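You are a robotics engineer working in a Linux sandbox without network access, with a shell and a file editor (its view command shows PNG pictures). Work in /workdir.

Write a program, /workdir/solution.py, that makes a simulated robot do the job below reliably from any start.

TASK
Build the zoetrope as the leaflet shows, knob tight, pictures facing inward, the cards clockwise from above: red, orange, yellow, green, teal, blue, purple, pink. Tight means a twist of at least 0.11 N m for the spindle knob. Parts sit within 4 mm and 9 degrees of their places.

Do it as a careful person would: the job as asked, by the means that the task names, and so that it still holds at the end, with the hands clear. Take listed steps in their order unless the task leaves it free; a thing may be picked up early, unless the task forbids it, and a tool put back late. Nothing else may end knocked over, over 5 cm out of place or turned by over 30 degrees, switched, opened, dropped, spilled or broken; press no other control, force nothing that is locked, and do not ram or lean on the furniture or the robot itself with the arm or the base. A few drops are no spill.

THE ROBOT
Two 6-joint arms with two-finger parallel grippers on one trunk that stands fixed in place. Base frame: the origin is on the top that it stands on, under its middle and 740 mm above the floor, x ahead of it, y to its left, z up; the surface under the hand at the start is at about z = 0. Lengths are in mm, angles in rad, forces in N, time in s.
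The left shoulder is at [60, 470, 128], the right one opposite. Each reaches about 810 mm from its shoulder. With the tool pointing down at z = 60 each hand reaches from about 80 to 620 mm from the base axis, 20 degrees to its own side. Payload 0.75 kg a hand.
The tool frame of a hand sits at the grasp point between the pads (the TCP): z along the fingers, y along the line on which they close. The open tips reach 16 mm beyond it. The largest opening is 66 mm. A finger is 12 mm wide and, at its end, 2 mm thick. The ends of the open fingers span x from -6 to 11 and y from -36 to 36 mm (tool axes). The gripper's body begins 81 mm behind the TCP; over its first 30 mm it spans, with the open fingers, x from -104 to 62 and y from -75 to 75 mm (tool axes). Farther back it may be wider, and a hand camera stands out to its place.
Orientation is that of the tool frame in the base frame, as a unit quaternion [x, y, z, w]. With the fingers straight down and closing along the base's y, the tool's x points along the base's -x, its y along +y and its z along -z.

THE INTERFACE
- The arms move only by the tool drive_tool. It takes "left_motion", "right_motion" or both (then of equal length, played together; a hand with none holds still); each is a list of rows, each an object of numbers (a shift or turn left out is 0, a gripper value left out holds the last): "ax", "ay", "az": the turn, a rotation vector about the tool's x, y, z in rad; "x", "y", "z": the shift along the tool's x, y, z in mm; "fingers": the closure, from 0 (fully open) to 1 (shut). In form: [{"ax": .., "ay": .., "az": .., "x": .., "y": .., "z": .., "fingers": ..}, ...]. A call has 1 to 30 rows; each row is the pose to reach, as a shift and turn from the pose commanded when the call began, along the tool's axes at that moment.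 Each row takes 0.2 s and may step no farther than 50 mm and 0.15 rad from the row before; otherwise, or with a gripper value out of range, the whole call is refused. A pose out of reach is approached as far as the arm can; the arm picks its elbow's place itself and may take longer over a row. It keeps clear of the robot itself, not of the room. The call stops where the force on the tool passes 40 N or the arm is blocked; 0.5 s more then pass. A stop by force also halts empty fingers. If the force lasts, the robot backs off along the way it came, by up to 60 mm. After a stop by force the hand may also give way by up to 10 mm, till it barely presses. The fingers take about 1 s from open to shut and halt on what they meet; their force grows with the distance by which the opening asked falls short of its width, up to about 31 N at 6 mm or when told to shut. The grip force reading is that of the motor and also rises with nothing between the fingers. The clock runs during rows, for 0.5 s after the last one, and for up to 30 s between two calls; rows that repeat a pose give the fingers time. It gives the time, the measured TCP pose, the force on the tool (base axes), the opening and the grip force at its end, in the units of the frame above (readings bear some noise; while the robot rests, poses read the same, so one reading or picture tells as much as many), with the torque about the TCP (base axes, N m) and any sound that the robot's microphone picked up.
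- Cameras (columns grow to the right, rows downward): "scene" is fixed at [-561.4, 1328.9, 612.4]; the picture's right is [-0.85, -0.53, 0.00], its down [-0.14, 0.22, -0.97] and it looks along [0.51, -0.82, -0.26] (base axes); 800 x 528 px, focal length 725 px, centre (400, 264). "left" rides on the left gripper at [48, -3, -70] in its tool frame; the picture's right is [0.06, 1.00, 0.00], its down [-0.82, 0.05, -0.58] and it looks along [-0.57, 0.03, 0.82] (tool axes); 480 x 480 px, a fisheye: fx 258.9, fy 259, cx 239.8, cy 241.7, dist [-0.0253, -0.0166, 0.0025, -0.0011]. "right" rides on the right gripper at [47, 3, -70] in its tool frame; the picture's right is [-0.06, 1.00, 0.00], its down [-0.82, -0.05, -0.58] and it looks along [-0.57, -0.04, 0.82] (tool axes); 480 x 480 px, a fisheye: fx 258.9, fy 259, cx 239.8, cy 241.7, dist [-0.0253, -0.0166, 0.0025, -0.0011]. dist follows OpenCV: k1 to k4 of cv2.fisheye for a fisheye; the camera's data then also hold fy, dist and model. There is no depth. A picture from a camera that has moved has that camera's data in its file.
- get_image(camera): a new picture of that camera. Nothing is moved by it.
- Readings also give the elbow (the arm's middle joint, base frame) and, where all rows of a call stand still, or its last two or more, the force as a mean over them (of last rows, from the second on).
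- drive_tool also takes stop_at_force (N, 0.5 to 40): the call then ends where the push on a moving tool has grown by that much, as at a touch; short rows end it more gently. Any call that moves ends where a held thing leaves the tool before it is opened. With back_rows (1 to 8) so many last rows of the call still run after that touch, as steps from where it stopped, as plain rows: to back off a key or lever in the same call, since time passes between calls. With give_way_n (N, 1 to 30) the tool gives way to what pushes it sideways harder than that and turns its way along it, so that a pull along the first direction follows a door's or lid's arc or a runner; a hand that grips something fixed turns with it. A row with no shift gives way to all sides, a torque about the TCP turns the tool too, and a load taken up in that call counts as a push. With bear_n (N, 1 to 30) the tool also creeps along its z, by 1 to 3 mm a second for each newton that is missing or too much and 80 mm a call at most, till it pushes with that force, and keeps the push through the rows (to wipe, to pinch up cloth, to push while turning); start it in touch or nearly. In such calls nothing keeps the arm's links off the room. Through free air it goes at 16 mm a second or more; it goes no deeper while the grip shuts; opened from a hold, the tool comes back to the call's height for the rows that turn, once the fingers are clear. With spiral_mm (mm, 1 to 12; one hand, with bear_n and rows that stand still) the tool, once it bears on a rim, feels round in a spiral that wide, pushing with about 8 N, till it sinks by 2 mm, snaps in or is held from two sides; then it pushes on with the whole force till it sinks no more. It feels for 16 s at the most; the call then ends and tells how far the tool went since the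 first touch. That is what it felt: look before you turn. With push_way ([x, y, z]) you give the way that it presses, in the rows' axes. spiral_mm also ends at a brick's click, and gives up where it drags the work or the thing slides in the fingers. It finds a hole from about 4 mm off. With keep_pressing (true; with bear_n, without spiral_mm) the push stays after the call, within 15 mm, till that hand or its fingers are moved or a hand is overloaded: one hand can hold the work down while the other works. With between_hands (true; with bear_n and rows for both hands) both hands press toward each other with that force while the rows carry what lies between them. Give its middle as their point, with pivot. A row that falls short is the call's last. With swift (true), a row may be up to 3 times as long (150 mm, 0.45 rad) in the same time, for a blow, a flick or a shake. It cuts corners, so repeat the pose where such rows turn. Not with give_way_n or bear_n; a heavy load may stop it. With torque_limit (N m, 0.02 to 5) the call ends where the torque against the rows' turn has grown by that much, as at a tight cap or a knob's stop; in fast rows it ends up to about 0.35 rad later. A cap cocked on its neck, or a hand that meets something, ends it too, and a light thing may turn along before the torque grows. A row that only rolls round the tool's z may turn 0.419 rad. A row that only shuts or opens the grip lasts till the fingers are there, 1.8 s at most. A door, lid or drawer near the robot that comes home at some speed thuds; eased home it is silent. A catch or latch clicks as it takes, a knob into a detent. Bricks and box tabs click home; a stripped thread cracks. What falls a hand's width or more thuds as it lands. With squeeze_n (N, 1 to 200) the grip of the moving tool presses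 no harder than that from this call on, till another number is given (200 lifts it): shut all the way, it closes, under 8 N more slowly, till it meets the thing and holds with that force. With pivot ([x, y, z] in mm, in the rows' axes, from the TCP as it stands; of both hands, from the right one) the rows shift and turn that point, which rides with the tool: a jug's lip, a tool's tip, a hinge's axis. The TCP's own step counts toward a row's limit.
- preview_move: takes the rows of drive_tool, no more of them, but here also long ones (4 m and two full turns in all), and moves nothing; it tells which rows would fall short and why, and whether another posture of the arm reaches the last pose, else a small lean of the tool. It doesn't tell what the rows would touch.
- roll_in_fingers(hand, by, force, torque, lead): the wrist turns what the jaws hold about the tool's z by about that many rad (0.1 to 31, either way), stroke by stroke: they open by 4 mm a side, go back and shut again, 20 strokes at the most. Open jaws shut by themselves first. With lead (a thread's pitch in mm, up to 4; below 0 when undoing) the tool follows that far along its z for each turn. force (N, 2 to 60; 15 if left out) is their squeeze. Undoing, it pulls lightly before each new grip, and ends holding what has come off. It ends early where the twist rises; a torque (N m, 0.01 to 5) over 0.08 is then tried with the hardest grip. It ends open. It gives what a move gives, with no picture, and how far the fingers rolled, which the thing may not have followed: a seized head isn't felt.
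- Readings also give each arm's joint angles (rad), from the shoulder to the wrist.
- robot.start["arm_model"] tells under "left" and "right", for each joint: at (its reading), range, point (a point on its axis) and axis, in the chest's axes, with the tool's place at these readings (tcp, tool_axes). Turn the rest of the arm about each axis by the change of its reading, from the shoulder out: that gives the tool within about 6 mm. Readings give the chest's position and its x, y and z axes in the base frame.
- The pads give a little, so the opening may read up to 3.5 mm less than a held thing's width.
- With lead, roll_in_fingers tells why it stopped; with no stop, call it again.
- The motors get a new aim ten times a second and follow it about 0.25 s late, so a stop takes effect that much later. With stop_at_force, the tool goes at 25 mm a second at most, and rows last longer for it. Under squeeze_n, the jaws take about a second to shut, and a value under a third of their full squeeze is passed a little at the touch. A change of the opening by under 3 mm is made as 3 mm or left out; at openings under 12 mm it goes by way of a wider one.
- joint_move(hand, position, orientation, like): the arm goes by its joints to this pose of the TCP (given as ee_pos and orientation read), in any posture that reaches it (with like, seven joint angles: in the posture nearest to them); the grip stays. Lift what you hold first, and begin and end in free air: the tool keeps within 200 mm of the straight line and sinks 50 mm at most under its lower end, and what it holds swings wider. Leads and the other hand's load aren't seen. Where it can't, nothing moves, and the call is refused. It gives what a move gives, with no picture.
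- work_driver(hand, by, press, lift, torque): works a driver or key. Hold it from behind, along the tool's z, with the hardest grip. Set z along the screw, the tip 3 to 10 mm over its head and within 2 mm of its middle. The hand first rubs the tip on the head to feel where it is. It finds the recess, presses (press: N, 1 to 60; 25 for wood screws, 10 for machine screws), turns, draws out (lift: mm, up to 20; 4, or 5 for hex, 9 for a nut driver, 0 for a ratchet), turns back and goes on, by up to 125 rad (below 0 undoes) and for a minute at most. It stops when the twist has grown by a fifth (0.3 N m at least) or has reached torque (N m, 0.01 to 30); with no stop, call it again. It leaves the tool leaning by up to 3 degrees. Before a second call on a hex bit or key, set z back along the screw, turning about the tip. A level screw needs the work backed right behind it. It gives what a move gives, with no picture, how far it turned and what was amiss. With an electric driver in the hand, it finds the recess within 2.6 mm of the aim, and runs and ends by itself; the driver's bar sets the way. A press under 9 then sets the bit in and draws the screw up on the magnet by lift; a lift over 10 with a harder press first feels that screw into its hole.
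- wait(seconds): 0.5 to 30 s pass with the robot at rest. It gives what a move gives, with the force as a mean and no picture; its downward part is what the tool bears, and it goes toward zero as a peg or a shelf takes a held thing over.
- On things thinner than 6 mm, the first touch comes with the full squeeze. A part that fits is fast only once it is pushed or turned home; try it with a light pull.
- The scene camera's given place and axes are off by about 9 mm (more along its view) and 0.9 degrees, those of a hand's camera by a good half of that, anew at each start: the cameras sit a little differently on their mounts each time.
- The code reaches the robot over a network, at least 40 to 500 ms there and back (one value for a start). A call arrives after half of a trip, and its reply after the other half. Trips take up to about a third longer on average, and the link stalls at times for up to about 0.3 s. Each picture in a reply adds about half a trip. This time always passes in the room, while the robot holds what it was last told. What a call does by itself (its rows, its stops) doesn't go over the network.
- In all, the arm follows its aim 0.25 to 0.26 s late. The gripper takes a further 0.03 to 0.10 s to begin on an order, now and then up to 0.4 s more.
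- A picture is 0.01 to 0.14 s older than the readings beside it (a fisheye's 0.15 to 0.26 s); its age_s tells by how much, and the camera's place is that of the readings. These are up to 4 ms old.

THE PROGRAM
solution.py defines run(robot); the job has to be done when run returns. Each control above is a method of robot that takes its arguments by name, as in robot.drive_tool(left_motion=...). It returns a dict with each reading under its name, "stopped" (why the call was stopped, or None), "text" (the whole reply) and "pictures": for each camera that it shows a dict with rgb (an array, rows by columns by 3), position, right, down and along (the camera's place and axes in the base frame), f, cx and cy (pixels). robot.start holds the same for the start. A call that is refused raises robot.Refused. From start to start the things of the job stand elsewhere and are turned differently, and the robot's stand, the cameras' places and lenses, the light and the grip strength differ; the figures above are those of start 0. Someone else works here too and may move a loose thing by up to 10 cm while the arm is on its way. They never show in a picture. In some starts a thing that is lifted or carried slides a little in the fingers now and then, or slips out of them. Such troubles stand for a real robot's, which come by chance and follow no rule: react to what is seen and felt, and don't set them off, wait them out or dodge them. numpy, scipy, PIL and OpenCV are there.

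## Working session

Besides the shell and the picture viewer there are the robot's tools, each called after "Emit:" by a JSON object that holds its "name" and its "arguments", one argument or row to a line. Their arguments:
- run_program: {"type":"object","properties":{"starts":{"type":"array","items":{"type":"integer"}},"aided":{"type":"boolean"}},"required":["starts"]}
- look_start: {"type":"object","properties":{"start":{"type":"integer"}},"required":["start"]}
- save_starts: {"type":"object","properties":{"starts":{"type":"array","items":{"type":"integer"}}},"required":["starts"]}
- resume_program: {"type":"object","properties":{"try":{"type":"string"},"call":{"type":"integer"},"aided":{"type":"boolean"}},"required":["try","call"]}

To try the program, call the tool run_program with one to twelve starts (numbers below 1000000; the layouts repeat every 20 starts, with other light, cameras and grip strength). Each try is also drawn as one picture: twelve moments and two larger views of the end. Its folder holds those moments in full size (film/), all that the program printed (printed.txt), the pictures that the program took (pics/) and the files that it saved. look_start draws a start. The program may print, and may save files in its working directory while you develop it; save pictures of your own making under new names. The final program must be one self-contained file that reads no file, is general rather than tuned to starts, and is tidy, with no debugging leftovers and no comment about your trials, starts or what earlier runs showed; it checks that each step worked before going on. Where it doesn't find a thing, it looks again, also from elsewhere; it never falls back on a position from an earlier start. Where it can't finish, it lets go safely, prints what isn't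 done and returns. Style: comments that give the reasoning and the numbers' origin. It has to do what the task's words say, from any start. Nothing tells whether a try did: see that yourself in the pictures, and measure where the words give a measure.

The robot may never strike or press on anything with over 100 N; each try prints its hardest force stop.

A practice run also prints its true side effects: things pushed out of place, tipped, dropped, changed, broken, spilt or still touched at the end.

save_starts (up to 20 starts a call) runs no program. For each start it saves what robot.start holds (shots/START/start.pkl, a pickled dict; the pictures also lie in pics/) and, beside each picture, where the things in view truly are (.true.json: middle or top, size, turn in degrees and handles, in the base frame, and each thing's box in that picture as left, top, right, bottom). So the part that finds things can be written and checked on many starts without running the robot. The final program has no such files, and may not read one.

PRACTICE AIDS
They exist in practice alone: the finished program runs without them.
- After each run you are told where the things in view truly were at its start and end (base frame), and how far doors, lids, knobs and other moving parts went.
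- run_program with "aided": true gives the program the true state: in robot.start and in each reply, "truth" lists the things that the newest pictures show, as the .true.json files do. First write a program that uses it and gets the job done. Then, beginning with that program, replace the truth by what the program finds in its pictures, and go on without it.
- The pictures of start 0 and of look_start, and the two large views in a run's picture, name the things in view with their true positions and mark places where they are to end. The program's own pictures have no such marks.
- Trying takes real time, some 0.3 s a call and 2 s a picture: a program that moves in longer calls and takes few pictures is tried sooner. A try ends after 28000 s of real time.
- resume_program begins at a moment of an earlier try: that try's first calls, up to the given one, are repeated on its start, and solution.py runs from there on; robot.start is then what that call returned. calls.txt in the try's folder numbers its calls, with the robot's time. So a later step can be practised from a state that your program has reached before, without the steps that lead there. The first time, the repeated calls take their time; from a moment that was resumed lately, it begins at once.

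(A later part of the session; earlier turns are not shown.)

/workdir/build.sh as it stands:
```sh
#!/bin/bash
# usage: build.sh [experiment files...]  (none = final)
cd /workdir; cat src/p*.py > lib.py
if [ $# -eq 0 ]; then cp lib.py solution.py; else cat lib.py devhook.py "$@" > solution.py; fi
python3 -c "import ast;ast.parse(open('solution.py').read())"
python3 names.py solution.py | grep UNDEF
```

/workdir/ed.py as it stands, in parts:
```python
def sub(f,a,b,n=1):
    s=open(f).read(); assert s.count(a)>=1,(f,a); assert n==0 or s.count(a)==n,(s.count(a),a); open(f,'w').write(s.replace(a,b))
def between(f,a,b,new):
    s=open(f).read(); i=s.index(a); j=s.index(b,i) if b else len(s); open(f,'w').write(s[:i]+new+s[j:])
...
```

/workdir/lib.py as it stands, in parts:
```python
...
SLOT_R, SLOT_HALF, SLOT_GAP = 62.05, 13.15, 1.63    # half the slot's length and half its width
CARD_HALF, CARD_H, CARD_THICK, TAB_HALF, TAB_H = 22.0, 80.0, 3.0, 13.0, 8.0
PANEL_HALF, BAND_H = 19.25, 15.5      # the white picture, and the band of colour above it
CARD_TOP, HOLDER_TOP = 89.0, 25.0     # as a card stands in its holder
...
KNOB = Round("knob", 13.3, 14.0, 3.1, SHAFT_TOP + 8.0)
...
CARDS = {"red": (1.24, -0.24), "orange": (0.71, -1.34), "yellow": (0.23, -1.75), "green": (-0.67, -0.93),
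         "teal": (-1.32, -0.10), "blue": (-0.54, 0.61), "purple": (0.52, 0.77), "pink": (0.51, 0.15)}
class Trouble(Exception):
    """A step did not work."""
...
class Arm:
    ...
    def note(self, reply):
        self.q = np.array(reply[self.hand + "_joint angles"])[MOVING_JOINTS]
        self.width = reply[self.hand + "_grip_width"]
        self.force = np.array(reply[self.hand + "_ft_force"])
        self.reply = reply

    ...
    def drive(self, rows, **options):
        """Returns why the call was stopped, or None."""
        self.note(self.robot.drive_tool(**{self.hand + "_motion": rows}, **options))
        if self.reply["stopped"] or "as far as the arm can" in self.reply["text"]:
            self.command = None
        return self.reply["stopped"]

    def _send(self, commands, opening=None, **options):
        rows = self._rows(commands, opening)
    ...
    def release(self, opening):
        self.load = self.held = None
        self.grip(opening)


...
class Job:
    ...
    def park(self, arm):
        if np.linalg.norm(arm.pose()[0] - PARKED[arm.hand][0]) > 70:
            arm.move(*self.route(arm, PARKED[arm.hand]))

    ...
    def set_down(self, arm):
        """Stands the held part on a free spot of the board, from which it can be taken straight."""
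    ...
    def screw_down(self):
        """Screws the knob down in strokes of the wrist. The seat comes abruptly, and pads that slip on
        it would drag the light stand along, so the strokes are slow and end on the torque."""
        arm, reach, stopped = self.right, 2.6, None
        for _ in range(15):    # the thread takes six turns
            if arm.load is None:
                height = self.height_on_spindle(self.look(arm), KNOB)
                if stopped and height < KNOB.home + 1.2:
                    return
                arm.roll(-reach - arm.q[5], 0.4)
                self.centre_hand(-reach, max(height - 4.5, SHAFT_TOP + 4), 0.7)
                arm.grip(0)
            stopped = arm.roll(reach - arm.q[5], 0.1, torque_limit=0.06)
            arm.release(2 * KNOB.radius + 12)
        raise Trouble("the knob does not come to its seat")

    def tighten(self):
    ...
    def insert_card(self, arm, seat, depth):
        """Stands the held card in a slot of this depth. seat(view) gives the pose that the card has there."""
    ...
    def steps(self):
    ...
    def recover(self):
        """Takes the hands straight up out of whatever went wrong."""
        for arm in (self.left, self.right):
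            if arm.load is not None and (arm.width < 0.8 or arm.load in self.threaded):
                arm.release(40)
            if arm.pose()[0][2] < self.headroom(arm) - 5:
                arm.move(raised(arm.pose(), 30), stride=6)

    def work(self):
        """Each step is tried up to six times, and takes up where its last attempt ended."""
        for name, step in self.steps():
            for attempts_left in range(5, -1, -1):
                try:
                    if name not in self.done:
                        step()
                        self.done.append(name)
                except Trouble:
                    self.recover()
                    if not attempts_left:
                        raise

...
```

```bash
cd /workdir; for d in runs/02[5-9]_* runs/030_*; do [ -f $d/log.txt ] && echo "$d $(grep -E '^ *twist' $d/log.txt | awk '{printf "%d ", $3*1000}') $(grep KNOB $d/log.txt | tail -1)"; done; ls runs/030_start11
```

```text
runs/025_start0  
runs/025_start10  
runs/025_start12  
runs/025_start6  
runs/026_start0 40 133 125 147 170 198 193  KNOB T:[10.  0. 79.] y-109 t0
runs/026_start10 43 133 140 163 188 165 188 205  KNOB T:[ 9.  0. 79.] y-162 t0
runs/026_start12  KNOB T:[-68.  -4.  14.] y98 t0
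runs/026_start6 37 108 148 173 180 167 167 213  KNOB T:[10.  0. 79.] y-111 t0
runs/028_start12 80 85 115 128 155 147 145 170 168 170 188 200  KNOB T:[10.  0. 79.] y165 t0
runs/028_start13 20 125 135 150 150 160 152 173 177 183 182 220  KNOB T:[11.  0. 79.] y80 t0
runs/028_start14 33 130 195 175 180 185 207  KNOB T:[10.  0. 79.] y-20 t0
runs/028_start18  KNOB T:[-80. 103.  14.] y-87 t0
runs/028_start19 23 70 163 138 195 203  KNOB T:[10.  0. 79.] y-103 t0
runs/028_start9 113 95 138 143 148 163 170 182 188 210  KNOB T:[ 9. -1. 79.] y16 t0
runs/029_start12 27 70 155 143 182 175 158 195 190  KNOB T:[10.  0. 79.] y93 t0
runs/029_start14 10 122 155 177 182 178 213  KNOB T:[10.  0. 79.] y-17 t0
runs/029_start18 22 135 150 167 143 170 193 198  KNOB T:[10.  1. 79.] y-96 t0
runs/029_start9 3 123 145 160 185 180 198  KNOB T:[10.  0. 79.] y5 t0
runs/030_start11 40 138 135 150 177 188 110 165 130 125 110 80 40 108 128 150 178 190 177 210  KNOB T:[10.  1. 79.] y-11 t0
runs/030_start12 7 128 135 153 140 155 145 170 195 190  KNOB T:[10.  0. 79.] y164 t0
runs/030_start15 43 133 145 148 190 188  KNOB T:[10.  0. 79.] y-62 t0
runs/030_start16 22 117 145 163 208 172  KNOB T:[10.  0. 79.] y46 t0
runs/030_start17 28 108 125 158 158 180 165 163 213  KNOB T:[10.  0. 79.] y149 t0
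runs/030_start9 13 120 115 150 145 173 160 190 198  KNOB T:[ 9.  0. 79.] y6 t0
calls.txt
ck_blue.pkl
ck_collar.pkl
ck_green.pkl
ck_knob.pkl
ck_orange.pkl
ck_pink.pkl
ck_purple.pkl
ck_red.pkl
ck_room.pkl
ck_survey.pkl
ck_teal.pkl
ck_turntable.pkl
ck_yellow.pkl
film
film.png
log.txt
pics
printed.txt
rec.pkl
solution.py
views.pkl
```

```bash
cd /workdir && cat src/p1_view.py
```

```text
# ---------------------------------------------------------------------------------------------
# Pictures, and where they were taken from
# ---------------------------------------------------------------------------------------------

class View:
    """A fisheye picture with the camera's axes R and place p in some frame."""

    def __init__(self, picture, R=np.eye(3), p=np.zeros(3)):
        self.picture, self.R, self.p = picture, R, p
        self.rgb = np.asarray(picture["rgb"], np.float32)
        self.soft = smooth(self.rgb, 0.7)
        self.focal = np.array([picture["f"], picture["fy"]], float)
        self.centre = np.array([picture["cx"], picture["cy"]], float)
        self.dist = np.array(picture["dist"], float)
        self.tool = None        # the hand's pose when the picture was taken
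        self.located = False    # whether the grid confirmed the camera's pose
        self.hidden = np.zeros(self.rgb.shape[:2], bool)
        board = is_board(smooth(self.rgb, 1.5))
        even = self.soft * (BOARD_COLOUR / np.median(self.soft[board], 0) if board.sum() > 500 else 1)
        self.tint = (np.log(even[..., ::2] + 1) - np.log(even[..., 1:2] + 1)).astype(np.float32)

    def _bend(self, angle):
        a2, k = angle * angle, self.dist
        return angle * (1 + a2 * (k[0] + a2 * (k[1] + a2 * (k[2] + a2 * k[3]))))

    def pixels(self, points, pose=None):
        R, p = pose or (self.R, self.p)
        local = (np.asarray(points, float) - p) @ R
        radius = np.hypot(local[..., 0], local[..., 1]) + 1e-12
        angle = np.minimum(np.arctan2(radius, local[..., 2]), 1.45)
        return local[..., :2] * (self._bend(angle) / radius)[..., None] * self.focal + self.centre

    def own_rays(self, pixels):
        """Lines of sight in the camera's own axes."""
        m = (np.asarray(pixels, float) - self.centre) / self.focal
        radius = np.hypot(m[..., 0], m[..., 1]) + 1e-12
        table = np.linspace(0, 1.45, 600)
        angle = np.interp(radius, self._bend(table), table)
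        return np.concatenate([m * (np.sin(angle) / radius)[..., None], np.cos(angle)[..., None]], -1)

    def rays(self, pixels):
        return self.own_rays(pixels) @ self.R.T

    def on_level(self, pixels, z):
        d = self.rays(pixels)
        return self.p + d * ((z - self.p[2]) / np.minimum(d[..., 2], -1e-3))[..., None]

    def sees(self, points):
        """Whether these points lie inside the lens's circle and are not behind a finger."""
        px = self.pixels(points)
        inside = (np.linalg.norm(px - self.centre, axis=-1) < 262) & (np.abs(px - 239.5) < 237).all(-1)
        index = np.clip(px.round().astype(int), 0, 479)
        return inside & ~self.hidden[index[..., 1], index[..., 0]]

    def hide(self, corners):
        """Marks what lies behind this flat polygon as hidden."""
        t = np.linspace(0, 1, 8, endpoint=False)[:, None, None]
        outline = (corners + t * (np.roll(corners, -1, 0) - corners)).transpose(1, 0, 2).reshape(-1, 3)
        mask, px = self.hidden.astype(np.uint8), [self.pixels(outline).round().astype(np.int32)]
        self.hidden = cv2.polylines(cv2.fillPoly(mask, px, 1), px, True, 1, 9) > 0

    def from_hand(self):
        """The same view in the tool frame, for what the fingers hold."""
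        view = copy.copy(self)
        view.p, view.R = within(self.tool, (self.p, self.R))
        return view

    def like(self, tint, spread=0.1):
        """For each pixel, from 0 to 1, how well it matches this tint."""
        return 1 / (1 + (((self.tint - np.float32(tint)) ** 2).sum(2) / np.float32(spread ** 2)) ** 2)

    def at(self, image, points):
        return sample(image, self.pixels(points))


def sample(image, pixels):
    """The image between its pixels, at an array of (column, row)."""
    shape = pixels.shape[:-1]
    flat = pixels.reshape(-1, 2).astype(np.float32)
    padded = np.resize(flat, (-(-len(flat) // 512), 512, 2))    # remap wants a modest 2-D map
    out = cv2.remap(image, padded[..., 0], padded[..., 1], cv2.INTER_LINEAR, borderMode=cv2.BORDER_REPLICATE)
    return out.reshape(-1, *image.shape[2:])[:len(flat)].reshape(shape + image.shape[2:])


def smooth(image, sigma):
    return cv2.GaussianBlur(image, (0, 0), sigma)


def shrink(mask, size):
    return cv2.erode(mask.astype(np.uint8), np.ones((size, size))) > 0


# Colours are told by the ratios of their channels, which exposure and shadows leave alone.
def is_board(c):
    return (c[..., 1] > 1.12 * c[..., 0]) & (c[..., 1] > 1.02 * c[..., 2]) & (c[..., 1] > 25) \
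        & (c[..., 2] > 0.85 * c[..., 0])


def is_table(c):
    return (c[..., 2] > 1.2 * c[..., 0]) & (c[..., 2] > 1.1 * c[..., 1]) & (c[..., 2] > 45)


def ridge_points(level, sigma, strength, allowed):
    """Middles of thin bright lines to a fraction of a pixel, and the directions across them."""
    gx, gy, gxx, gyy, gxy = (ndimage.gaussian_filter(level, sigma, order=order)
                             for order in ((0, 1), (1, 0), (0, 2), (2, 0), (1, 1)))
    root = np.hypot((gxx - gyy) / 2, gxy)
    across, along = (gxx + gyy) / 2 - root, (gxx + gyy) / 2 + root
    angle = 0.5 * np.arctan2(2 * gxy, gxx - gyy) + np.pi / 2
    nx, ny = np.cos(angle), np.sin(angle)
    t = -(gx * nx + gy * ny) / np.minimum(across, -1e-9)
    ok = allowed & (across < -strength) & (np.abs(along) < -0.4 * across) \
        & (np.abs(t * nx) <= 0.55) & (np.abs(t * ny) <= 0.55)
    rows, cols = np.nonzero(ok)
    normals = np.c_[nx[ok], ny[ok]]
    return np.c_[cols, rows] + t[ok, None] * normals, normals


def fit_grid(view):
    """Refines the view's rough pose on the board's grid, up to whole cells. Returns the axes, the
    place and their covariance (turn, then shift), or None where too little grid shows."""
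    board = shrink(is_board(smooth(view.rgb, 1.5)), 5)
    px, normal = ridge_points(np.log(view.rgb.mean(2) + 8), 1.2, 0.008, board)
    if len(px) < 200:
        return None
    ray, beside = view.own_rays(px), view.own_rays(px + normal)

    # The plane through the lens and a grid line holds one of the board's axes: that levels the view.
    planes = unit(np.cross(ray, view.own_rays(px + normal[:, ::-1] * [-1, 1])))
    R = view.R
    for scale in (0.15, 0.1, 0.07, 0.05, 0.05):
        turned = planes @ R.T
        along = (np.abs(turned[:, 1]) < np.abs(turned[:, 0])).astype(int)
        e = turned[np.arange(len(px)), along]
        R = rot(robust_step(np.cross(turned, np.eye(3)[along]), e, scale, 3.0, rotvec(R @ view.R.T))[0]) @ R
    keep = (np.abs(e) < 0.2) & ((ray @ R.T)[:, 2] < -0.35)
    if keep.sum() < 200:
        return None
    ray, beside, axis = ray[keep], beside[keep], 1 - along[keep]
    each = np.arange(len(axis))

    # The level is good to a degree only, so the height and phase are first read in small patches.
    d = ray @ R.T
    flat, height = d[:, :2] / -d[:, 2:], view.p[2] - BOARD_TOP
    heights = height + np.arange(-25.0, 25.0)
    seeds = []
    for k in np.linspace(0, len(axis) - 1, 16).astype(int):
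        reach = np.linalg.norm(flat - flat[k], axis=1) * height
        waves = np.stack([np.exp(2j * np.pi / PITCH * heights[:, None]
                                 * (flat[(reach < 45) & (axis == a), a] - flat[k, a])).sum(1) for a in (0, 1)], 1)
        j = np.abs(waves).prod(1).argmax()
        place = GRID_PHASE - np.angle(waves[j]) * PITCH / (2 * np.pi) - heights[j] * flat[k]
        seeds.append((np.abs(waves[j]).prod(), at_height(place, heights[j] + BOARD_TOP), reach))
    seeds.sort(key=lambda seed: -seed[0])

    # From a patch the fit grows outward; its residuals are pixels from the nearest grid line.
    best, level = None, R
    for _, p, reach in [(0, view.p, seeds[0][2])] + seeds[:4]:
        R = view.R if best is None else level
        for radius, scale in ((45, 2), (45, 1), (65, 1), (90, 1), (130, 1), (190, 1), (280, 1), (900, 0.7),
                              (900, 0.5), (900, 0.5)):
            d, d2 = ray @ R.T, beside @ R.T
            t = (BOARD_TOP - p[2]) / d[:, 2]
            hit = p[axis] + d[each, axis] * t
            per_pixel = np.abs(p[axis] + d2[each, axis] * (BOARD_TOP - p[2]) / d2[:, 2] - hit) + 1e-6
            slope = np.eye(3)[axis]
            slope[:, 2] = -d[each, axis] / d[:, 2]
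            J = np.c_[np.cross(d * t[:, None], slope), slope] / per_pixel[:, None]
            e = wrap(hit - GRID_PHASE[axis], PITCH) / per_pixel
            step, H = robust_step(J[reach < radius], e[reach < radius], scale, np.repeat([2e3, 0.01], 3))
            R, p = rot(step[:3]) @ R, p + step[3:]
        share = (np.abs(e) < 0.7).mean()
        if best is None or share > best[0]:
            best = (share, R, p, H, min(((np.abs(e) < 0.7) & (axis == a)).sum() for a in (0, 1)))
        if share > 0.85:
            break
    share, R, p, H, fewest = best
    if share < 0.6 or fewest < 60:
        return None
    p = at_height(view.p[:2] + wrap(p[:2] - view.p[:2], PITCH), p[2])
    return R, p, np.linalg.inv(H)    # as if each point were a pixel off: neighbours err together


def settle_cell(view, expected, spread):
    """Moves the view by whole cells to where the board's outline fits the picture: no green
    outside it, no table inside it. Where no edge shows, the expected place decides."""
    colour = smooth(view.rgb, 1.5)
    ground = []
    for mask in (is_board(colour), is_table(colour)):
        rows, cols = np.nonzero(shrink(mask, 5)[::3, ::3])
        px = 3.0 * np.c_[cols, rows]
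        ground.append(view.on_level(px[view.rays(px)[:, 2] < -0.45], BOARD_TOP)[:, :2])
    weight = np.linalg.inv(spread + np.eye(2) * 4)
    span = np.clip(np.round(4 * np.sqrt(np.diag(spread) + 4) / PITCH), 1, 12).astype(int)
    costs = {}
    for i in range(-span[0], span[0] + 1):
        for j in range(-span[1], span[1] + 1):
            shift = PITCH * np.array([i, j])
            wrong = (np.abs(ground[0] + shift) > BOARD_HALF + 2).any(1).sum() \
                + (np.abs(ground[1] + shift) < BOARD_HALF - 3).all(1).sum()
            off = view.p[:2] + shift - expected[:2]
            costs[i, j] = wrong + 2 * off @ weight @ off
    view.p = view.p + at_height(PITCH * np.array(min(costs, key=costs.get)), 0)


# The outline of the +y finger in the tool frame, with y counted from its inner face at the tip:
# the two corners of the tip, the far inner edge's root, and two points on the near outer edge.
# Triangulated from hand pictures at several openings.
FINGER = np.array([[6.86, -0.07, 15.55], [-1.51, -0.10, 15.55], [-26.45, 6.94, -52.41],
                   [7.87, 1.02, 17.66], [17.91, 23.0, -32.55]])
TIP = np.array([2.7, 0.0, 15.55])    # the middle between the fingertips


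def finger_outline(view, mount, width):
    """Pixels along both fingers' outlines and the directions that lead out of the fingers."""
    pixels, normals = [], []
    for side in (1, -1):
        corners = (FINGER + [0, width / 2, 0]) * [1, side, 1]
        for a, b, t, sign in ((0, 1, np.linspace(0.15, 0.85, 8), 1), (1, 2, np.linspace(0.04, 0.92, 24), 1),
                              (3, 4, np.linspace(0.06, 0.85, 16), -1)):
            points = corners[a] + t[:, None] * (corners[b] - corners[a])
            px = view.pixels(points, mount)
            along = unit(view.pixels(points + 0.001 * (corners[b] - corners[a]), mount) - px)
            pixels.append(px)
            normals.append(along[:, ::-1] * [-1, 1] * side * sign)
    return np.vstack(pixels), np.vstack(normals)


def finger_mask(view, mount, width):
    """The part of the picture that the fingers hide."""
    mask = np.zeros(view.rgb.shape[:2], np.uint8)
    for side in (1, -1):
        corners = (FINGER + [0, width / 2, 0]) * [1, side, 1]
        t = np.linspace(0, 1, 10)[:, None]
        edge = view.pixels(np.vstack([corners[4] + t * (corners[3] - corners[4]), corners[0],
                                      corners[1] + t * (corners[2] - corners[1])]), mount)
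        rim = 240 + side * 260
        edge = np.vstack([[rim, edge[0, 1] + 10], edge, [edge[-1, 0], 500], [rim, 500]])
        cv2.fillPoly(mask, [edge.round().astype(np.int32)], 1)
    return cv2.dilate(mask, np.ones((5, 5))) > 0


def strongest_edges(level, pixels, normals, reach):
    """Along each normal, the pixel where the level rises most steeply, and that rise."""
    t = np.arange(-reach - 1, reach + 1.01, 0.5)
    profile = sample(level, pixels[:, None] + t[:, None] * normals[:, None])
    rise = profile[:, 2:] - profile[:, :-2]
    k, each = rise[:, 1:-1].argmax(1) + 1, np.arange(len(pixels))
    a, b, c = rise[each, k - 1], rise[each, k], rise[each, k + 1]
    fine = np.clip(0.5 * (a - c) / np.minimum(a - 2 * b + c, -1e-6), -1, 1)
    return pixels + (t[k + 1] + 0.5 * fine)[:, None] * normals, np.where((b >= a) & (b >= c), b, 0)


def fit_mount(shots, nominal):
    """The camera's axes and place in the tool frame, from (view, opening) pairs of the empty hand.
    The stated mount is off by some 4 mm and 6 mrad on each axis."""
    def mount(x):
        return rot(x[3:] * 1e-3) @ nominal[0], nominal[1] + x[:3]

    levels = [smooth(view.rgb.mean(2), 0.8) for view, _ in shots]
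    view, width = shots[0]
    root, sideways = np.sqrt(levels[0] + 4), np.arange(-11.0, 11.1)
    tries = []
    for dx in np.arange(-12, 12.1, 1.5):
        for dz in np.arange(-14, 14.1, 2):
            px, normal = finger_outline(view, mount(np.array([dx, 0, dz, 0, 0, 0])), width)
            slope = finger_outline(view, mount(np.array([dx, 1, dz, 0, 0, 0])), width)[0] - px
            px = px + sideways[:, None, None] * slope
            contrast = np.clip(sample(root, px + 3 * normal) - sample(root, px - 3 * normal), -2, 2).sum(1)
            tries.append((contrast.max(), dx, sideways[contrast.argmax()], dz))
    x = np.array(max(tries)[1:] + (0, 0, 0))
    for reach in (8, 5, 3, 2, 2):
        seen = []
        for (view, width), level in zip(shots, levels):
            px, normal = finger_outline(view, mount(x), width)
            edge, rise = strongest_edges(level, px, normal, reach)
            seen.append((view, width, edge, normal, rise > 4))

        def residuals(y):    # in half pixels, the scatter of an edge point
            return np.hstack([2 * ((finger_outline(v, mount(y), w)[0] - edge) * normal).sum(1)[ok]
                              for v, w, edge, normal, ok in seen])

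        for _ in range(3):
            e, J = jacobian(residuals, x)
            x = x + robust_step(J, e, 1.5 * reach, np.repeat([4.0, 6.0], 3) ** -2, x)[0]
    if (np.abs(e) < 1.5).sum() < 50 * len(shots):
        raise Trouble("the fingers' outline is not found in the hand picture")
    return mount(x)
```

```bash
cd /workdir && cat src/p2_parts.py
```

```text
# ---------------------------------------------------------------------------------------------
# The parts in the pictures
# ---------------------------------------------------------------------------------------------
# A part's edges are an array of rows (point, tangent, outward) in its own frame; outward leads off
# the face that the edge bounds. Its pose is (place, axes).

def ring(radius, z, count=36, outward=1):
    out = heading(np.arange(count) * 2 * np.pi / count)
    return np.stack([radius * out + z * UP, np.cross(UP, out), outward * out], 1)


def line(a, b, outward, count):
    a, b = np.array(a, float), np.array(b, float)
    return np.array([[a + t * (b - a), unit(b - a), outward] for t in (np.arange(count) + 0.5) / count])


def placed(edges, pose):
    edges = edges @ pose[1].T
    edges[:, 0] += pose[0]
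    return edges


def first_edges(view, edges, reach):
    """Scans each edge from its face outward, reach pixels to either side, for the first clear change
    of colour. Returns the pixels found, the directions scanned, and where there was any."""
    px = view.pixels(edges[:, 0])
    normal = unit(view.pixels(edges[:, 0] + 0.01 * edges[:, 1]) - px)[:, ::-1] * [-1, 1]
    normal *= np.sign(((view.pixels(edges[:, 0] + 0.01 * edges[:, 2]) - px) * normal).sum(1))[:, None]
    t = np.arange(-reach - 1, reach + 1.01, 0.5)
    scan = px[:, None] + t[:, None] * normal[:, None]
    profile = sum(sample(view.soft, scan + k * normal[:, None, ::-1] * [-1, 1]) for k in (-1, 0, 1)) / 3
    change = np.linalg.norm(profile[:, 2:] - profile[:, :-2], axis=2)
    a, b, c = change[:, :-2], change[:, 1:-1], change[:, 2:]
    peak = (b >= a) & (b > c) & (b > np.maximum(0.35 * change.max(1, keepdims=True), 4))
    k, each = peak.argmax(1), np.arange(len(px))
    a, b, c = a[each, k], b[each, k], c[each, k]
    offset = t[k + 2] + 0.25 * (a - c) / np.minimum(a - 2 * b + c, -1e-6)
    return px + offset[:, None] * normal, normal, peak.any(1)


def fit_part(views, edges, pose, shift, turn, reaches=(6, 4, 3, 2)):
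    """Refines a part's pose, which may be off by shift along and by turn about each axis.
    Also returns how much of the edges in view fits, from 0 to 1."""
    def moved(x):
        return pose[0] + x[:3], rot(x[3:]) @ pose[1]

    x, stiffness = np.zeros(6), np.maximum(np.r_[shift * np.ones(3), turn * np.ones(3)], 1e-5) ** -2
    for reach in reaches:
        seen, total, now = [], 0, placed(edges, moved(x))
        for view in views:
            px, normal, found = first_edges(view, now, reach)
            shown = view.sees(now[:, 0])
            seen.append((view, edges[found & shown, 0], px[found & shown], normal[found & shown]))
            total += shown.sum()

        def residuals(y):    # in pixels, since neighbouring edge points err together
            p, R = moved(y)
            return np.hstack([((v.pixels(p + own @ R.T) - px) * normal).sum(1) for v, own, px, normal in seen])

        for _ in range(3):
            e, J = jacobian(residuals, x)
            x = x + robust_step(J, e, reach / 2, stiffness, x)[0]
    # An edge fits within a pixel, or from close by within the 0.6 mm that the knob's flutes are deep.
    allowed = max(1, 0.6 * views[0].focal[0] / np.linalg.norm(views[0].p - pose[0]))
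    return moved(x), np.exp(-(e / allowed) ** 2).sum() / max(total, 20)


def face_edges(part):
    """The top face of a round part, about the part's middle. Its side is left out: that mirrors the ground.
    The knob's dark rim fades in the hand's shadow, so its brass ring counts for as much."""
    top = part.height / 2
    inner = ring(BRASS_R, top, 42, -1) if part is KNOB else ring(part.hole, top, 18, -1)
    return np.vstack([ring(part.radius, top, 42), inner])


def turntable_edges():
    """The turntable about its hub's middle: the disc's rim and slots, and the top of the hub."""
    z = DISC_LEVEL
    slot = np.vstack([line([SLOT_R + s * SLOT_GAP, -12, z], [SLOT_R + s * SLOT_GAP, 12, z], [-s, 0, 0], 5) for s in (1, -1)]
                     + [line([SLOT_R - 1, s * SLOT_HALF, z], [SLOT_R + 1, s * SLOT_HALF, z], [0, -s, 0], 2) for s in (1, -1)])
    return np.vstack([ring(DISC_R, z, 64)] + [slot @ about_z(k * np.pi / 4).T for k in range(8)])


def stand_edges():
    """The top of the stand's plate, between the blocks of the nest that it sits in."""
    side = np.vstack([line([STAND_HALF, a, 0], [STAND_HALF, b, 0], [1, 0, 0], n)
                      for a, b, n in ((-42, -38, 2), (-10, 10, 8), (38, 42, 2))])
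    return np.vstack([side @ about_z(k * np.pi / 2).T for k in range(4)])


def panel_edges():
    """A card's picture side, about the middle of the card's top; the picture faces along -x."""
    x, low = -CARD_THICK / 2, HOLDER_TOP + 4 - CARD_TOP
    return np.vstack([line([x, -PANEL_HALF, -BAND_H], [x, PANEL_HALF, -BAND_H], UP, 10),
                      line([x, -CARD_HALF, 0], [x, CARD_HALF, 0], UP, 10)]
                     + [line([x, s * PANEL_HALF, -BAND_H], [x, s * PANEL_HALF, low], [0, s, 0], 8) for s in (1, -1)]
                     + [line([x, s * CARD_HALF, 0], [x, s * CARD_HALF, -BAND_H], [0, s, 0], 4) for s in (1, -1)])


# The searched ground in steps of 2 mm: the board and the table around it, up to the leaflet.
GROUND = np.stack(np.meshgrid(np.arange(-330.0, 190, 2), np.arange(-470.0, 470, 2), 0.0, indexing="ij"), -1)[:, :, 0]


def spots(views, z, inner, outer):
    """Places at height z where a patch is ringed by something else, with a score and the view, the
    best first. inner and outer are (function that scores a view's pixels, least radius, greatest radius)."""
    found = []
    for view in views:
        points = GROUND + z * UP
        shown = (view.sees(points) & (unit(points - view.p)[..., 2] < -0.5)).astype(np.float32)
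        score = 1.0
        for scorer, least, greatest in (inner, outer):
            r = np.hypot(*np.mgrid[-greatest:greatest + 1:2, -greatest:greatest + 1:2])
            kernel = ((r >= least) & (r <= greatest)).astype(np.float32)
            weight = np.maximum(cv2.filter2D(shown, -1, kernel), 0.75 * kernel.sum())
            score = score * cv2.filter2D(view.at(scorer(view), points) * shown, -1, kernel) / weight
        peaks = (score == ndimage.maximum_filter(score, 15)) & (score > 0.25)
        found += [(s, p, view) for s, p in zip(score[peaks], points[peaks])]
    return sorted(found, key=lambda spot: -spot[0])


def grey(view):
    return view.like(GREY, 0.16)


def wooden(view):
    return view.like(WOOD, 0.16)


def coloured(view, colour):
    return view.like(CARDS[colour], 0.12 + 0.2 * np.hypot(*CARDS[colour]))


def ground(view):
    return np.maximum(view.like(BOARD, 0.12), view.like(TABLE, 0.12))


def surface(place):
    """The height of what a loose part would stand on here."""
    return BOARD_TOP if (np.abs(place[:2]) < BOARD_HALF).all() else 0.0


def tipped(place):
    """The axes that a loose part may have here, other than upright: tipped outward over the board's edge."""
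    outside = at_height(place[:2] - np.clip(place[:2], 10 - BOARD_HALF, BOARD_HALF - 10), 0)
    return [rot(np.cross(UP, unit(outside)) * angle * DEG) for angle in (25, 40) if 0 < np.linalg.norm(outside) < 35]


def face_centre(view, part, place):
    """The middle of the part's top face near this place and at its height, and a score from 0 to 1.
    Brightness does not tell the parts apart, as the black knob may glint. The ring round the middle
    does: the collar's bore is darker than its face, the knob's brass is brighter."""
    steps = np.arange(-12, 12.1, 0.75)
    places = place + np.stack(np.meshgrid(steps, steps, 0.0), -1).reshape(-1, 3)
    red = np.log(view.soft[..., 0] + 10)
    sign, radius = (1, 3.8) if part is KNOB else (-1, 3.2)
    score = 0.0
    for axes in [np.eye(3)] + tipped(place):
        middle, face = (np.sort(sign * view.at(red, places[:, None] + ring(r, 0, 12)[:, 0] @ axes.T), 1) for r in (radius, 7.8))
        score = np.maximum(score, middle[:, :6].mean(1) - face[:, -3:].mean(1))
    best = places[score.argmax()]
    return best, min(score.max() / 0.2, 1) * view.sees(best)


def find_round(views, part):
    """Sightings of the loose collar or knob as (score, middle of its top face, view), the best first.
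    Their height is a guess, so each is a line of sight rather than a place."""
    found = []
    for score, place, view in spots(views, 18.0, (grey, 6, 10), (ground, 20, 26))[:12]:
        centre, match = face_centre(view, part, place)
        if score * match > 0.3:
            found.append((score * match, centre, view))
    return sorted(found, key=lambda sighting: -sighting[0])


def fit_round(sightings, part):
    """The part's pose from sightings of it, and how well it fits. It is taken to stand upright unless
    a tipped pose fits clearly better."""
    views, edges, (_, top, view) = [s[2] for s in sightings], face_edges(part), sightings[0]

    def fit(under, axes, shift, turn):
        middle = view.on_level(view.pixels(top), under + part.height) - axes[:, 2] * part.height / 2
        return fit_part(views, edges, (middle, axes), shift, turn, (4, 3, 2))

    level = fit(surface(view.on_level(view.pixels(top), 20.0)), np.eye(3), [3, 3, 0.3], 0)
    fits = [fit(BOARD_TOP / 2, axes, [3, 3, 1.5], [0.15, 0.15, 0]) for axes in tipped(top)]
    return max([level] + [f for f in fits if f[1] > level[1] + 0.12], key=lambda f: f[1])


def slot_phase(view, centre):
    """The angle of one of the eight slots, for a level disc whose top has this centre."""
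    angles = np.arange(360) * DEG
    slots, inside = (centre + r * heading(angles) for r in (SLOT_R, SLOT_R - 6))
    contrast = np.linalg.norm(view.at(view.soft, slots) - view.at(view.soft, inside), axis=1)
    usable = view.sees(slots) & view.sees(inside) & (view.at(grey(view), inside) > 0.5)
    if usable.sum() < 45:
        return 0.0
    contrast = np.minimum(contrast[usable], np.percentile(contrast[usable], 70))
    return np.angle(((contrast - contrast.mean()) * np.exp(8j * angles[usable])).sum()) / 8


def best_step(view, image, poses, inside, outside):
    """Of these poses of a part, the one for which the image is highest at its points inside
    against its points outside, and that step."""
    places, axes = (np.array(a) for a in zip(*poses))
    inside, outside = (places[:, None] + points @ axes.transpose(0, 2, 1) for points in (inside, outside))
    shown = view.sees(inside) & view.sees(outside)
    steps = ((view.at(image, inside) - view.at(image, outside)) * shown).sum(1) / np.maximum(shown.sum(1), shown.shape[1] / 3)
    return poses[steps.argmax()], steps.max()


def match_rim(view, poses):
    """Of these poses of the turntable, the one that is greyest inside the rim against outside."""
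    return best_step(view, grey(view), poses, *(ring(DISC_R + d, DISC_LEVEL, 64)[:, 0] for d in (-2.5, 2.5)))[0]


def fit_turntable(view, middle):
    """The loose turntable's pose near this middle of its hub, and how well it fits."""
    steps = np.arange(-12.0, 12.1, 2)
    pose = match_rim(view, [(middle + [x, y, z], np.eye(3)) for x in steps for y in steps for z in (-4, 0, 4)])
    pose = fit_part([view], ring(DISC_R, DISC_LEVEL, 64), pose, 3, [0.02, 0.02, 0], (4, 3))[0]
    pose = pose[0], pose[1] @ about_z(slot_phase(view, pose[0] + DISC_LEVEL * UP))
    return fit_part([view], np.vstack([turntable_edges(), face_edges(HUB)]), pose, 2, [0.03, 0.03, 0.1], (3, 2))


def find_part(views, part):
    """The pose of a loose round part in these views, or None."""
    if part is HUB:    # a wooden hub in a grey disc
        fits = [fit_turntable(view, view.on_level(view.pixels(place), 27.0) - 7 * UP)
                for _, place, view in spots(views, 28.0, (wooden, 4, 12), (grey, 34, 54))[:3]]
    else:
        sightings = find_round(views, part)
        fits = [fit_round([s for s in sightings if np.linalg.norm(s[1] - first[1]) < 12][:3], part) for first in sightings[:3]]
    pose, match = max(fits, key=lambda fit: fit[1], default=(None, 0))
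    return pose if match > 0.55 else None


def find_stand(views):
    """The pose of the top of the stand's plate, or None: a wooden square on the board."""
    for _, place, view in spots(views, STAND_TOP, (wooden, 0, 44), (lambda v: 1 - wooden(v), 66, 76))[:3]:
        pose, share = fit_part([view], stand_edges(), (place, np.eye(3)), [8, 8, 0], [0, 0, 0.05], (12, 8, 5, 3, 2))
        if share > 0.5:
            return pose
    return None


def card_front(view, colour, tops, axes):
    """How well the picture side of this card shows with its top at each of these places, from 0 to 1:
    a band of the card's colour over a white panel."""
    band = tops[:, None] + np.array([[-1.5, y, z] for y in (-19, -9, 0, 9, 19) for z in (-4, -12)]) @ axes.T
    panel = tops[:, None] + np.array([[-1.5, y, z] for y in (-15, 0, 15) for z in (-20, -24)]) @ axes.T
    return (view.at(coloured(view, colour), band) * view.sees(band)).mean(1) * view.at(view.like(GREY, 0.2), panel).mean(1)


def find_card(views, colour):
    """The middle of the top of this card in its holder, or None. The holders are fixed on the board
    and show the pictures to the robot."""
    places = GROUND[(np.abs(GROUND[..., :2]) < BOARD_HALF).all(-1)] + CARD_TOP * UP
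    fronts = []
    for view in views:
        near = places[(view.at(coloured(view, colour), places - 8 * UP) > 0.5) & (places[:, 0] > view.p[0] + 40)]
        if len(near):
            score = card_front(view, colour, near, np.eye(3))
            if score.max() > 0.4:
                fronts.append((score.max(), near[score.argmax()], view))
    if not fronts:
        return None
    place = max(fronts, key=lambda front: front[0])[1]
    views = [view for _, p, view in fronts if np.linalg.norm(p - place) < 10]
    pose, share = fit_part(views, panel_edges(), (place, np.eye(3)), [3, 3, 0], 0, (3, 2, 2))
    return pose[0] if share > 0.5 else None


def stands_there(view, colour, seat):
    """Whether this card shows its picture side in this seat. The slot lets it lean by up to 6 degrees.
    Seen at a grazing angle, a card scores a third and more; an empty slot scores next to nothing."""
    mouth = seat[0] - seat[1][:, 2] * (CARD_H - TAB_H)
    poses = [turned(seat, mouth, seat[1][:, 1] * lean * DEG) for lean in np.arange(-7, 7.1)]
    return max(card_front(view, colour, top[None], axes)[0] for top, axes in poses) > 0.12


def turned(pose, centre, turn):
    R = rot(turn)
    return centre + R @ (pose[0] - centre), R @ pose[1]


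def near_edge(view, pose, across, heights):
    """Points on and beside the edge of a held card that faces the hand's camera, three over its thickness."""
    near = np.sign(within(pose, (view.p, view.R))[0][1])
    return np.stack(np.meshgrid(near * np.array(across, float), heights, [-0.7, 0, 0.7]), -1).reshape(-1, 3)[:, [2, 0, 1]]


def follow_slide(view, pose):
    """A held card's pose in the tool frame, from its last one. Its near edge shows as an even tan strip;
    where that meets the mottled top tells how far the card has slid. A neighbour's top in front of it
    is mottled too, but follows a coloured face."""
    heights = np.arange(-17, 7, 0.2)
    strip = pose[0] + near_edge(view, pose, [CARD_HALF], heights) @ pose[1].T
    darkest = view.at(view.soft[..., 0], strip).reshape(-1, 3).min(1)
    tan = view.at(view.like(WOOD, 0.3), strip).reshape(-1, 3).mean(1)
    for k in range(25, len(heights)):
        before = slice(k - 25, k - 8)    # from 5 to 1.6 mm lower
        if darkest[k] < 0.75 * darkest[k - 15] < darkest[before].min() and tan[before].min() > 0.5:
            return pose[0] + (heights[k] - 0.3) * pose[1][:, 2], pose[1]
    return pose


def fit_held_card(view, pose, pinch):
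    """Also follows how the card has pivoted between the pads, by the lower end of its edge."""
    view.hidden = np.zeros_like(view.hidden)    # the edge lies in front of the fingers
    tan = np.clip(view.tint[..., 0] - view.tint[..., 1], 0.05, 0.5)
    beside = np.array([0.3, 0.6, 1.2, 1.8])
    inside, outside = (near_edge(view, pose, CARD_HALF + s * beside, TAB_H - CARD_H) for s in (-1, 1))
    for _ in range(3):
        pose = follow_slide(view, pose)
        pivoted = [turned(pose, pinch, pose[1][:, 0] * angle) for angle in np.arange(-0.25, 0.25, 0.002)]
        best, step = best_step(view, tan, pivoted, inside, outside)
        pose = best if step > 0.12 else pose
    return pose
```

```bash
cd /workdir && grep -il "crack" runs/*/calls.txt | head; sed -n 255,275p runs/030_start11/calls.txt | cut -c1-220; grep -c SLID runs/02[6-9]_*/log.txt runs/030_*/log.txt; cat ed.py; python3 names.py lib.py all
```

```text
255 354.4 s wait
256 355.4 s wait
257 356.5 s wait
258 357.3 s drive_tool
259 358.4 s wait
260 359.5 s wait
261 360.6 s wait
262 361.4 s drive_tool
263 362.5 s wait
264 363.6 s wait
265 364.6 s wait
266 365.4 s drive_tool
267 366.5 s wait
268 367.6 s wait
269 368.7 s wait
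270 369.5 s drive_tool
271 370.6 s wait
272 371.6 s wait
273 372.7 s wait
274 373.5 s drive_tool
275 374.6 s wait
runs/026_start0/log.txt:0
runs/026_start10/log.txt:0
runs/026_start12/log.txt:0
runs/026_start6/log.txt:0
runs/028_start12/log.txt:3
runs/028_start13/log.txt:2
runs/028_start14/log.txt:3
runs/028_start18/log.txt:0
runs/028_start19/log.txt:5
runs/028_start9/log.txt:4
runs/029_start12/log.txt:0
runs/029_start14/log.txt:0
runs/029_start18/log.txt:0
runs/029_start9/log.txt:4
runs/030_start11/log.txt:2
runs/030_start12/log.txt:1
runs/030_start15/log.txt:0
runs/030_start16/log.txt:0
runs/030_start17/log.txt:0
runs/030_start9/log.txt:2
def sub(f,a,b,n=1):
    s=open(f).read(); assert s.count(a)>=1,(f,a); assert n==0 or s.count(a)==n,(s.count(a),a); open(f,'w').write(s.replace(a,b))
def between(f,a,b,new):
    s=open(f).read(); i=s.index(a); j=s.index(b,i) if b else len(s); open(f,'w').write(s[:i]+new+s[j:])
H,V,P,A,J=['/workdir/src/'+n for n in 'p0_head.py p1_view.py p2_parts.py p3_arm.py p4_job.py'.split()]
unused local p in residuals
unused local R in residuals
unused local slot in turntable_edges
unused local side in stand_edges
unused local low in panel_edges
unused local outside in tipped
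unused local first in find_part
unused local mouth in stands_there
unused local patch in search
unused local edges in height_on_spindle
unused local view in check_ring
unused globals ['run', 'TAB_HALF']
unused methods []
unknown attrs set()
```

```bash
cd /workdir && cp -r src src_030 && python3 - <<'E'
from ed import *
sub(H,"CARD_HALF, CARD_H, CARD_THICK, TAB_HALF, TAB_H = 22.0, 80.0, 3.0, 13.0, 8.0","CARD_HALF, CARD_H, CARD_THICK, TAB_H = 22.0, 80.0, 3.0, 8.0    # the tab is the part that goes in the slot")
sub(A,'''        self.note(self.robot.drive_tool(**{self.hand + "_motion": rows}, **options))
''','''        try:
            self.note(self.robot.drive_tool(**{self.hand + "_motion": rows}, **options))
        except self.robot.Refused as refusal:
            self.command = None
            raise Trouble(f"a move of the {self.hand} arm was refused: {refusal}")
''')
between(J,'''    def work(self):''',None,'''    def persist(self, step):
        """Tries a step up to six times. Each attempt takes up where the last one ended."""
        for attempts_left in range(5, -1, -1):
            try:
                return step()
            except Trouble:
                self.recover()
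                if not attempts_left:
                    raise

    def work(self):
        for name, step in self.steps():
            if name not in self.done:
                self.persist(step)
                self.done.append(name)

    def leave(self, arm):
        """Puts down what the hand still holds, and takes the hand clear."""
        if arm.load in CARDS:
            self.insert_card(arm, lambda view: (self.holders[arm.load], np.eye(3)), HOLDER_TOP + CARD_H - CARD_TOP)
        elif arm.load is not None:
            self.set_down(arm)
        self.park(arm)


def run(robot):
    job = Job(robot)
    try:
        job.work()
        print("The zoetrope is built.")
    except Trouble as trouble:
        print(f"Stopped: {trouble}. Not done:", ", ".join(name for name, _ in job.steps() if name not in job.done))
    for arm in (job.left, job.right):
        try:
            job.persist(lambda: job.leave(arm))
        except Trouble as trouble:
            print(f"The {arm.hand} hand is not clear: {trouble}.")
''')
sub(J,'''        arm.release(2 * KNOB.radius + 12)
        if max(twists) < 0.15:
''','''        arm.release(2 * KNOB.radius + 12)
        if max(twists) < 0.15:    # the thread keeps the highest twist, also where the pads slip afterwards
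''')
E
./build.sh; python3 names.py lib.py all | tail -3; wc solution.py; awk 'length>130' solution.py | wc -l; grep -n -i -E "start |starts|trial|run 0|earlier|debug|truth" solution.py
```

```text
unused globals ['run']
unused methods []
unknown attrs set()
 1684 11210 84744 solution.py
3
764:        start = robot.start
1426:        if part in self.threaded:    # an earlier attempt got that far: the part is still there, or it has come off
```

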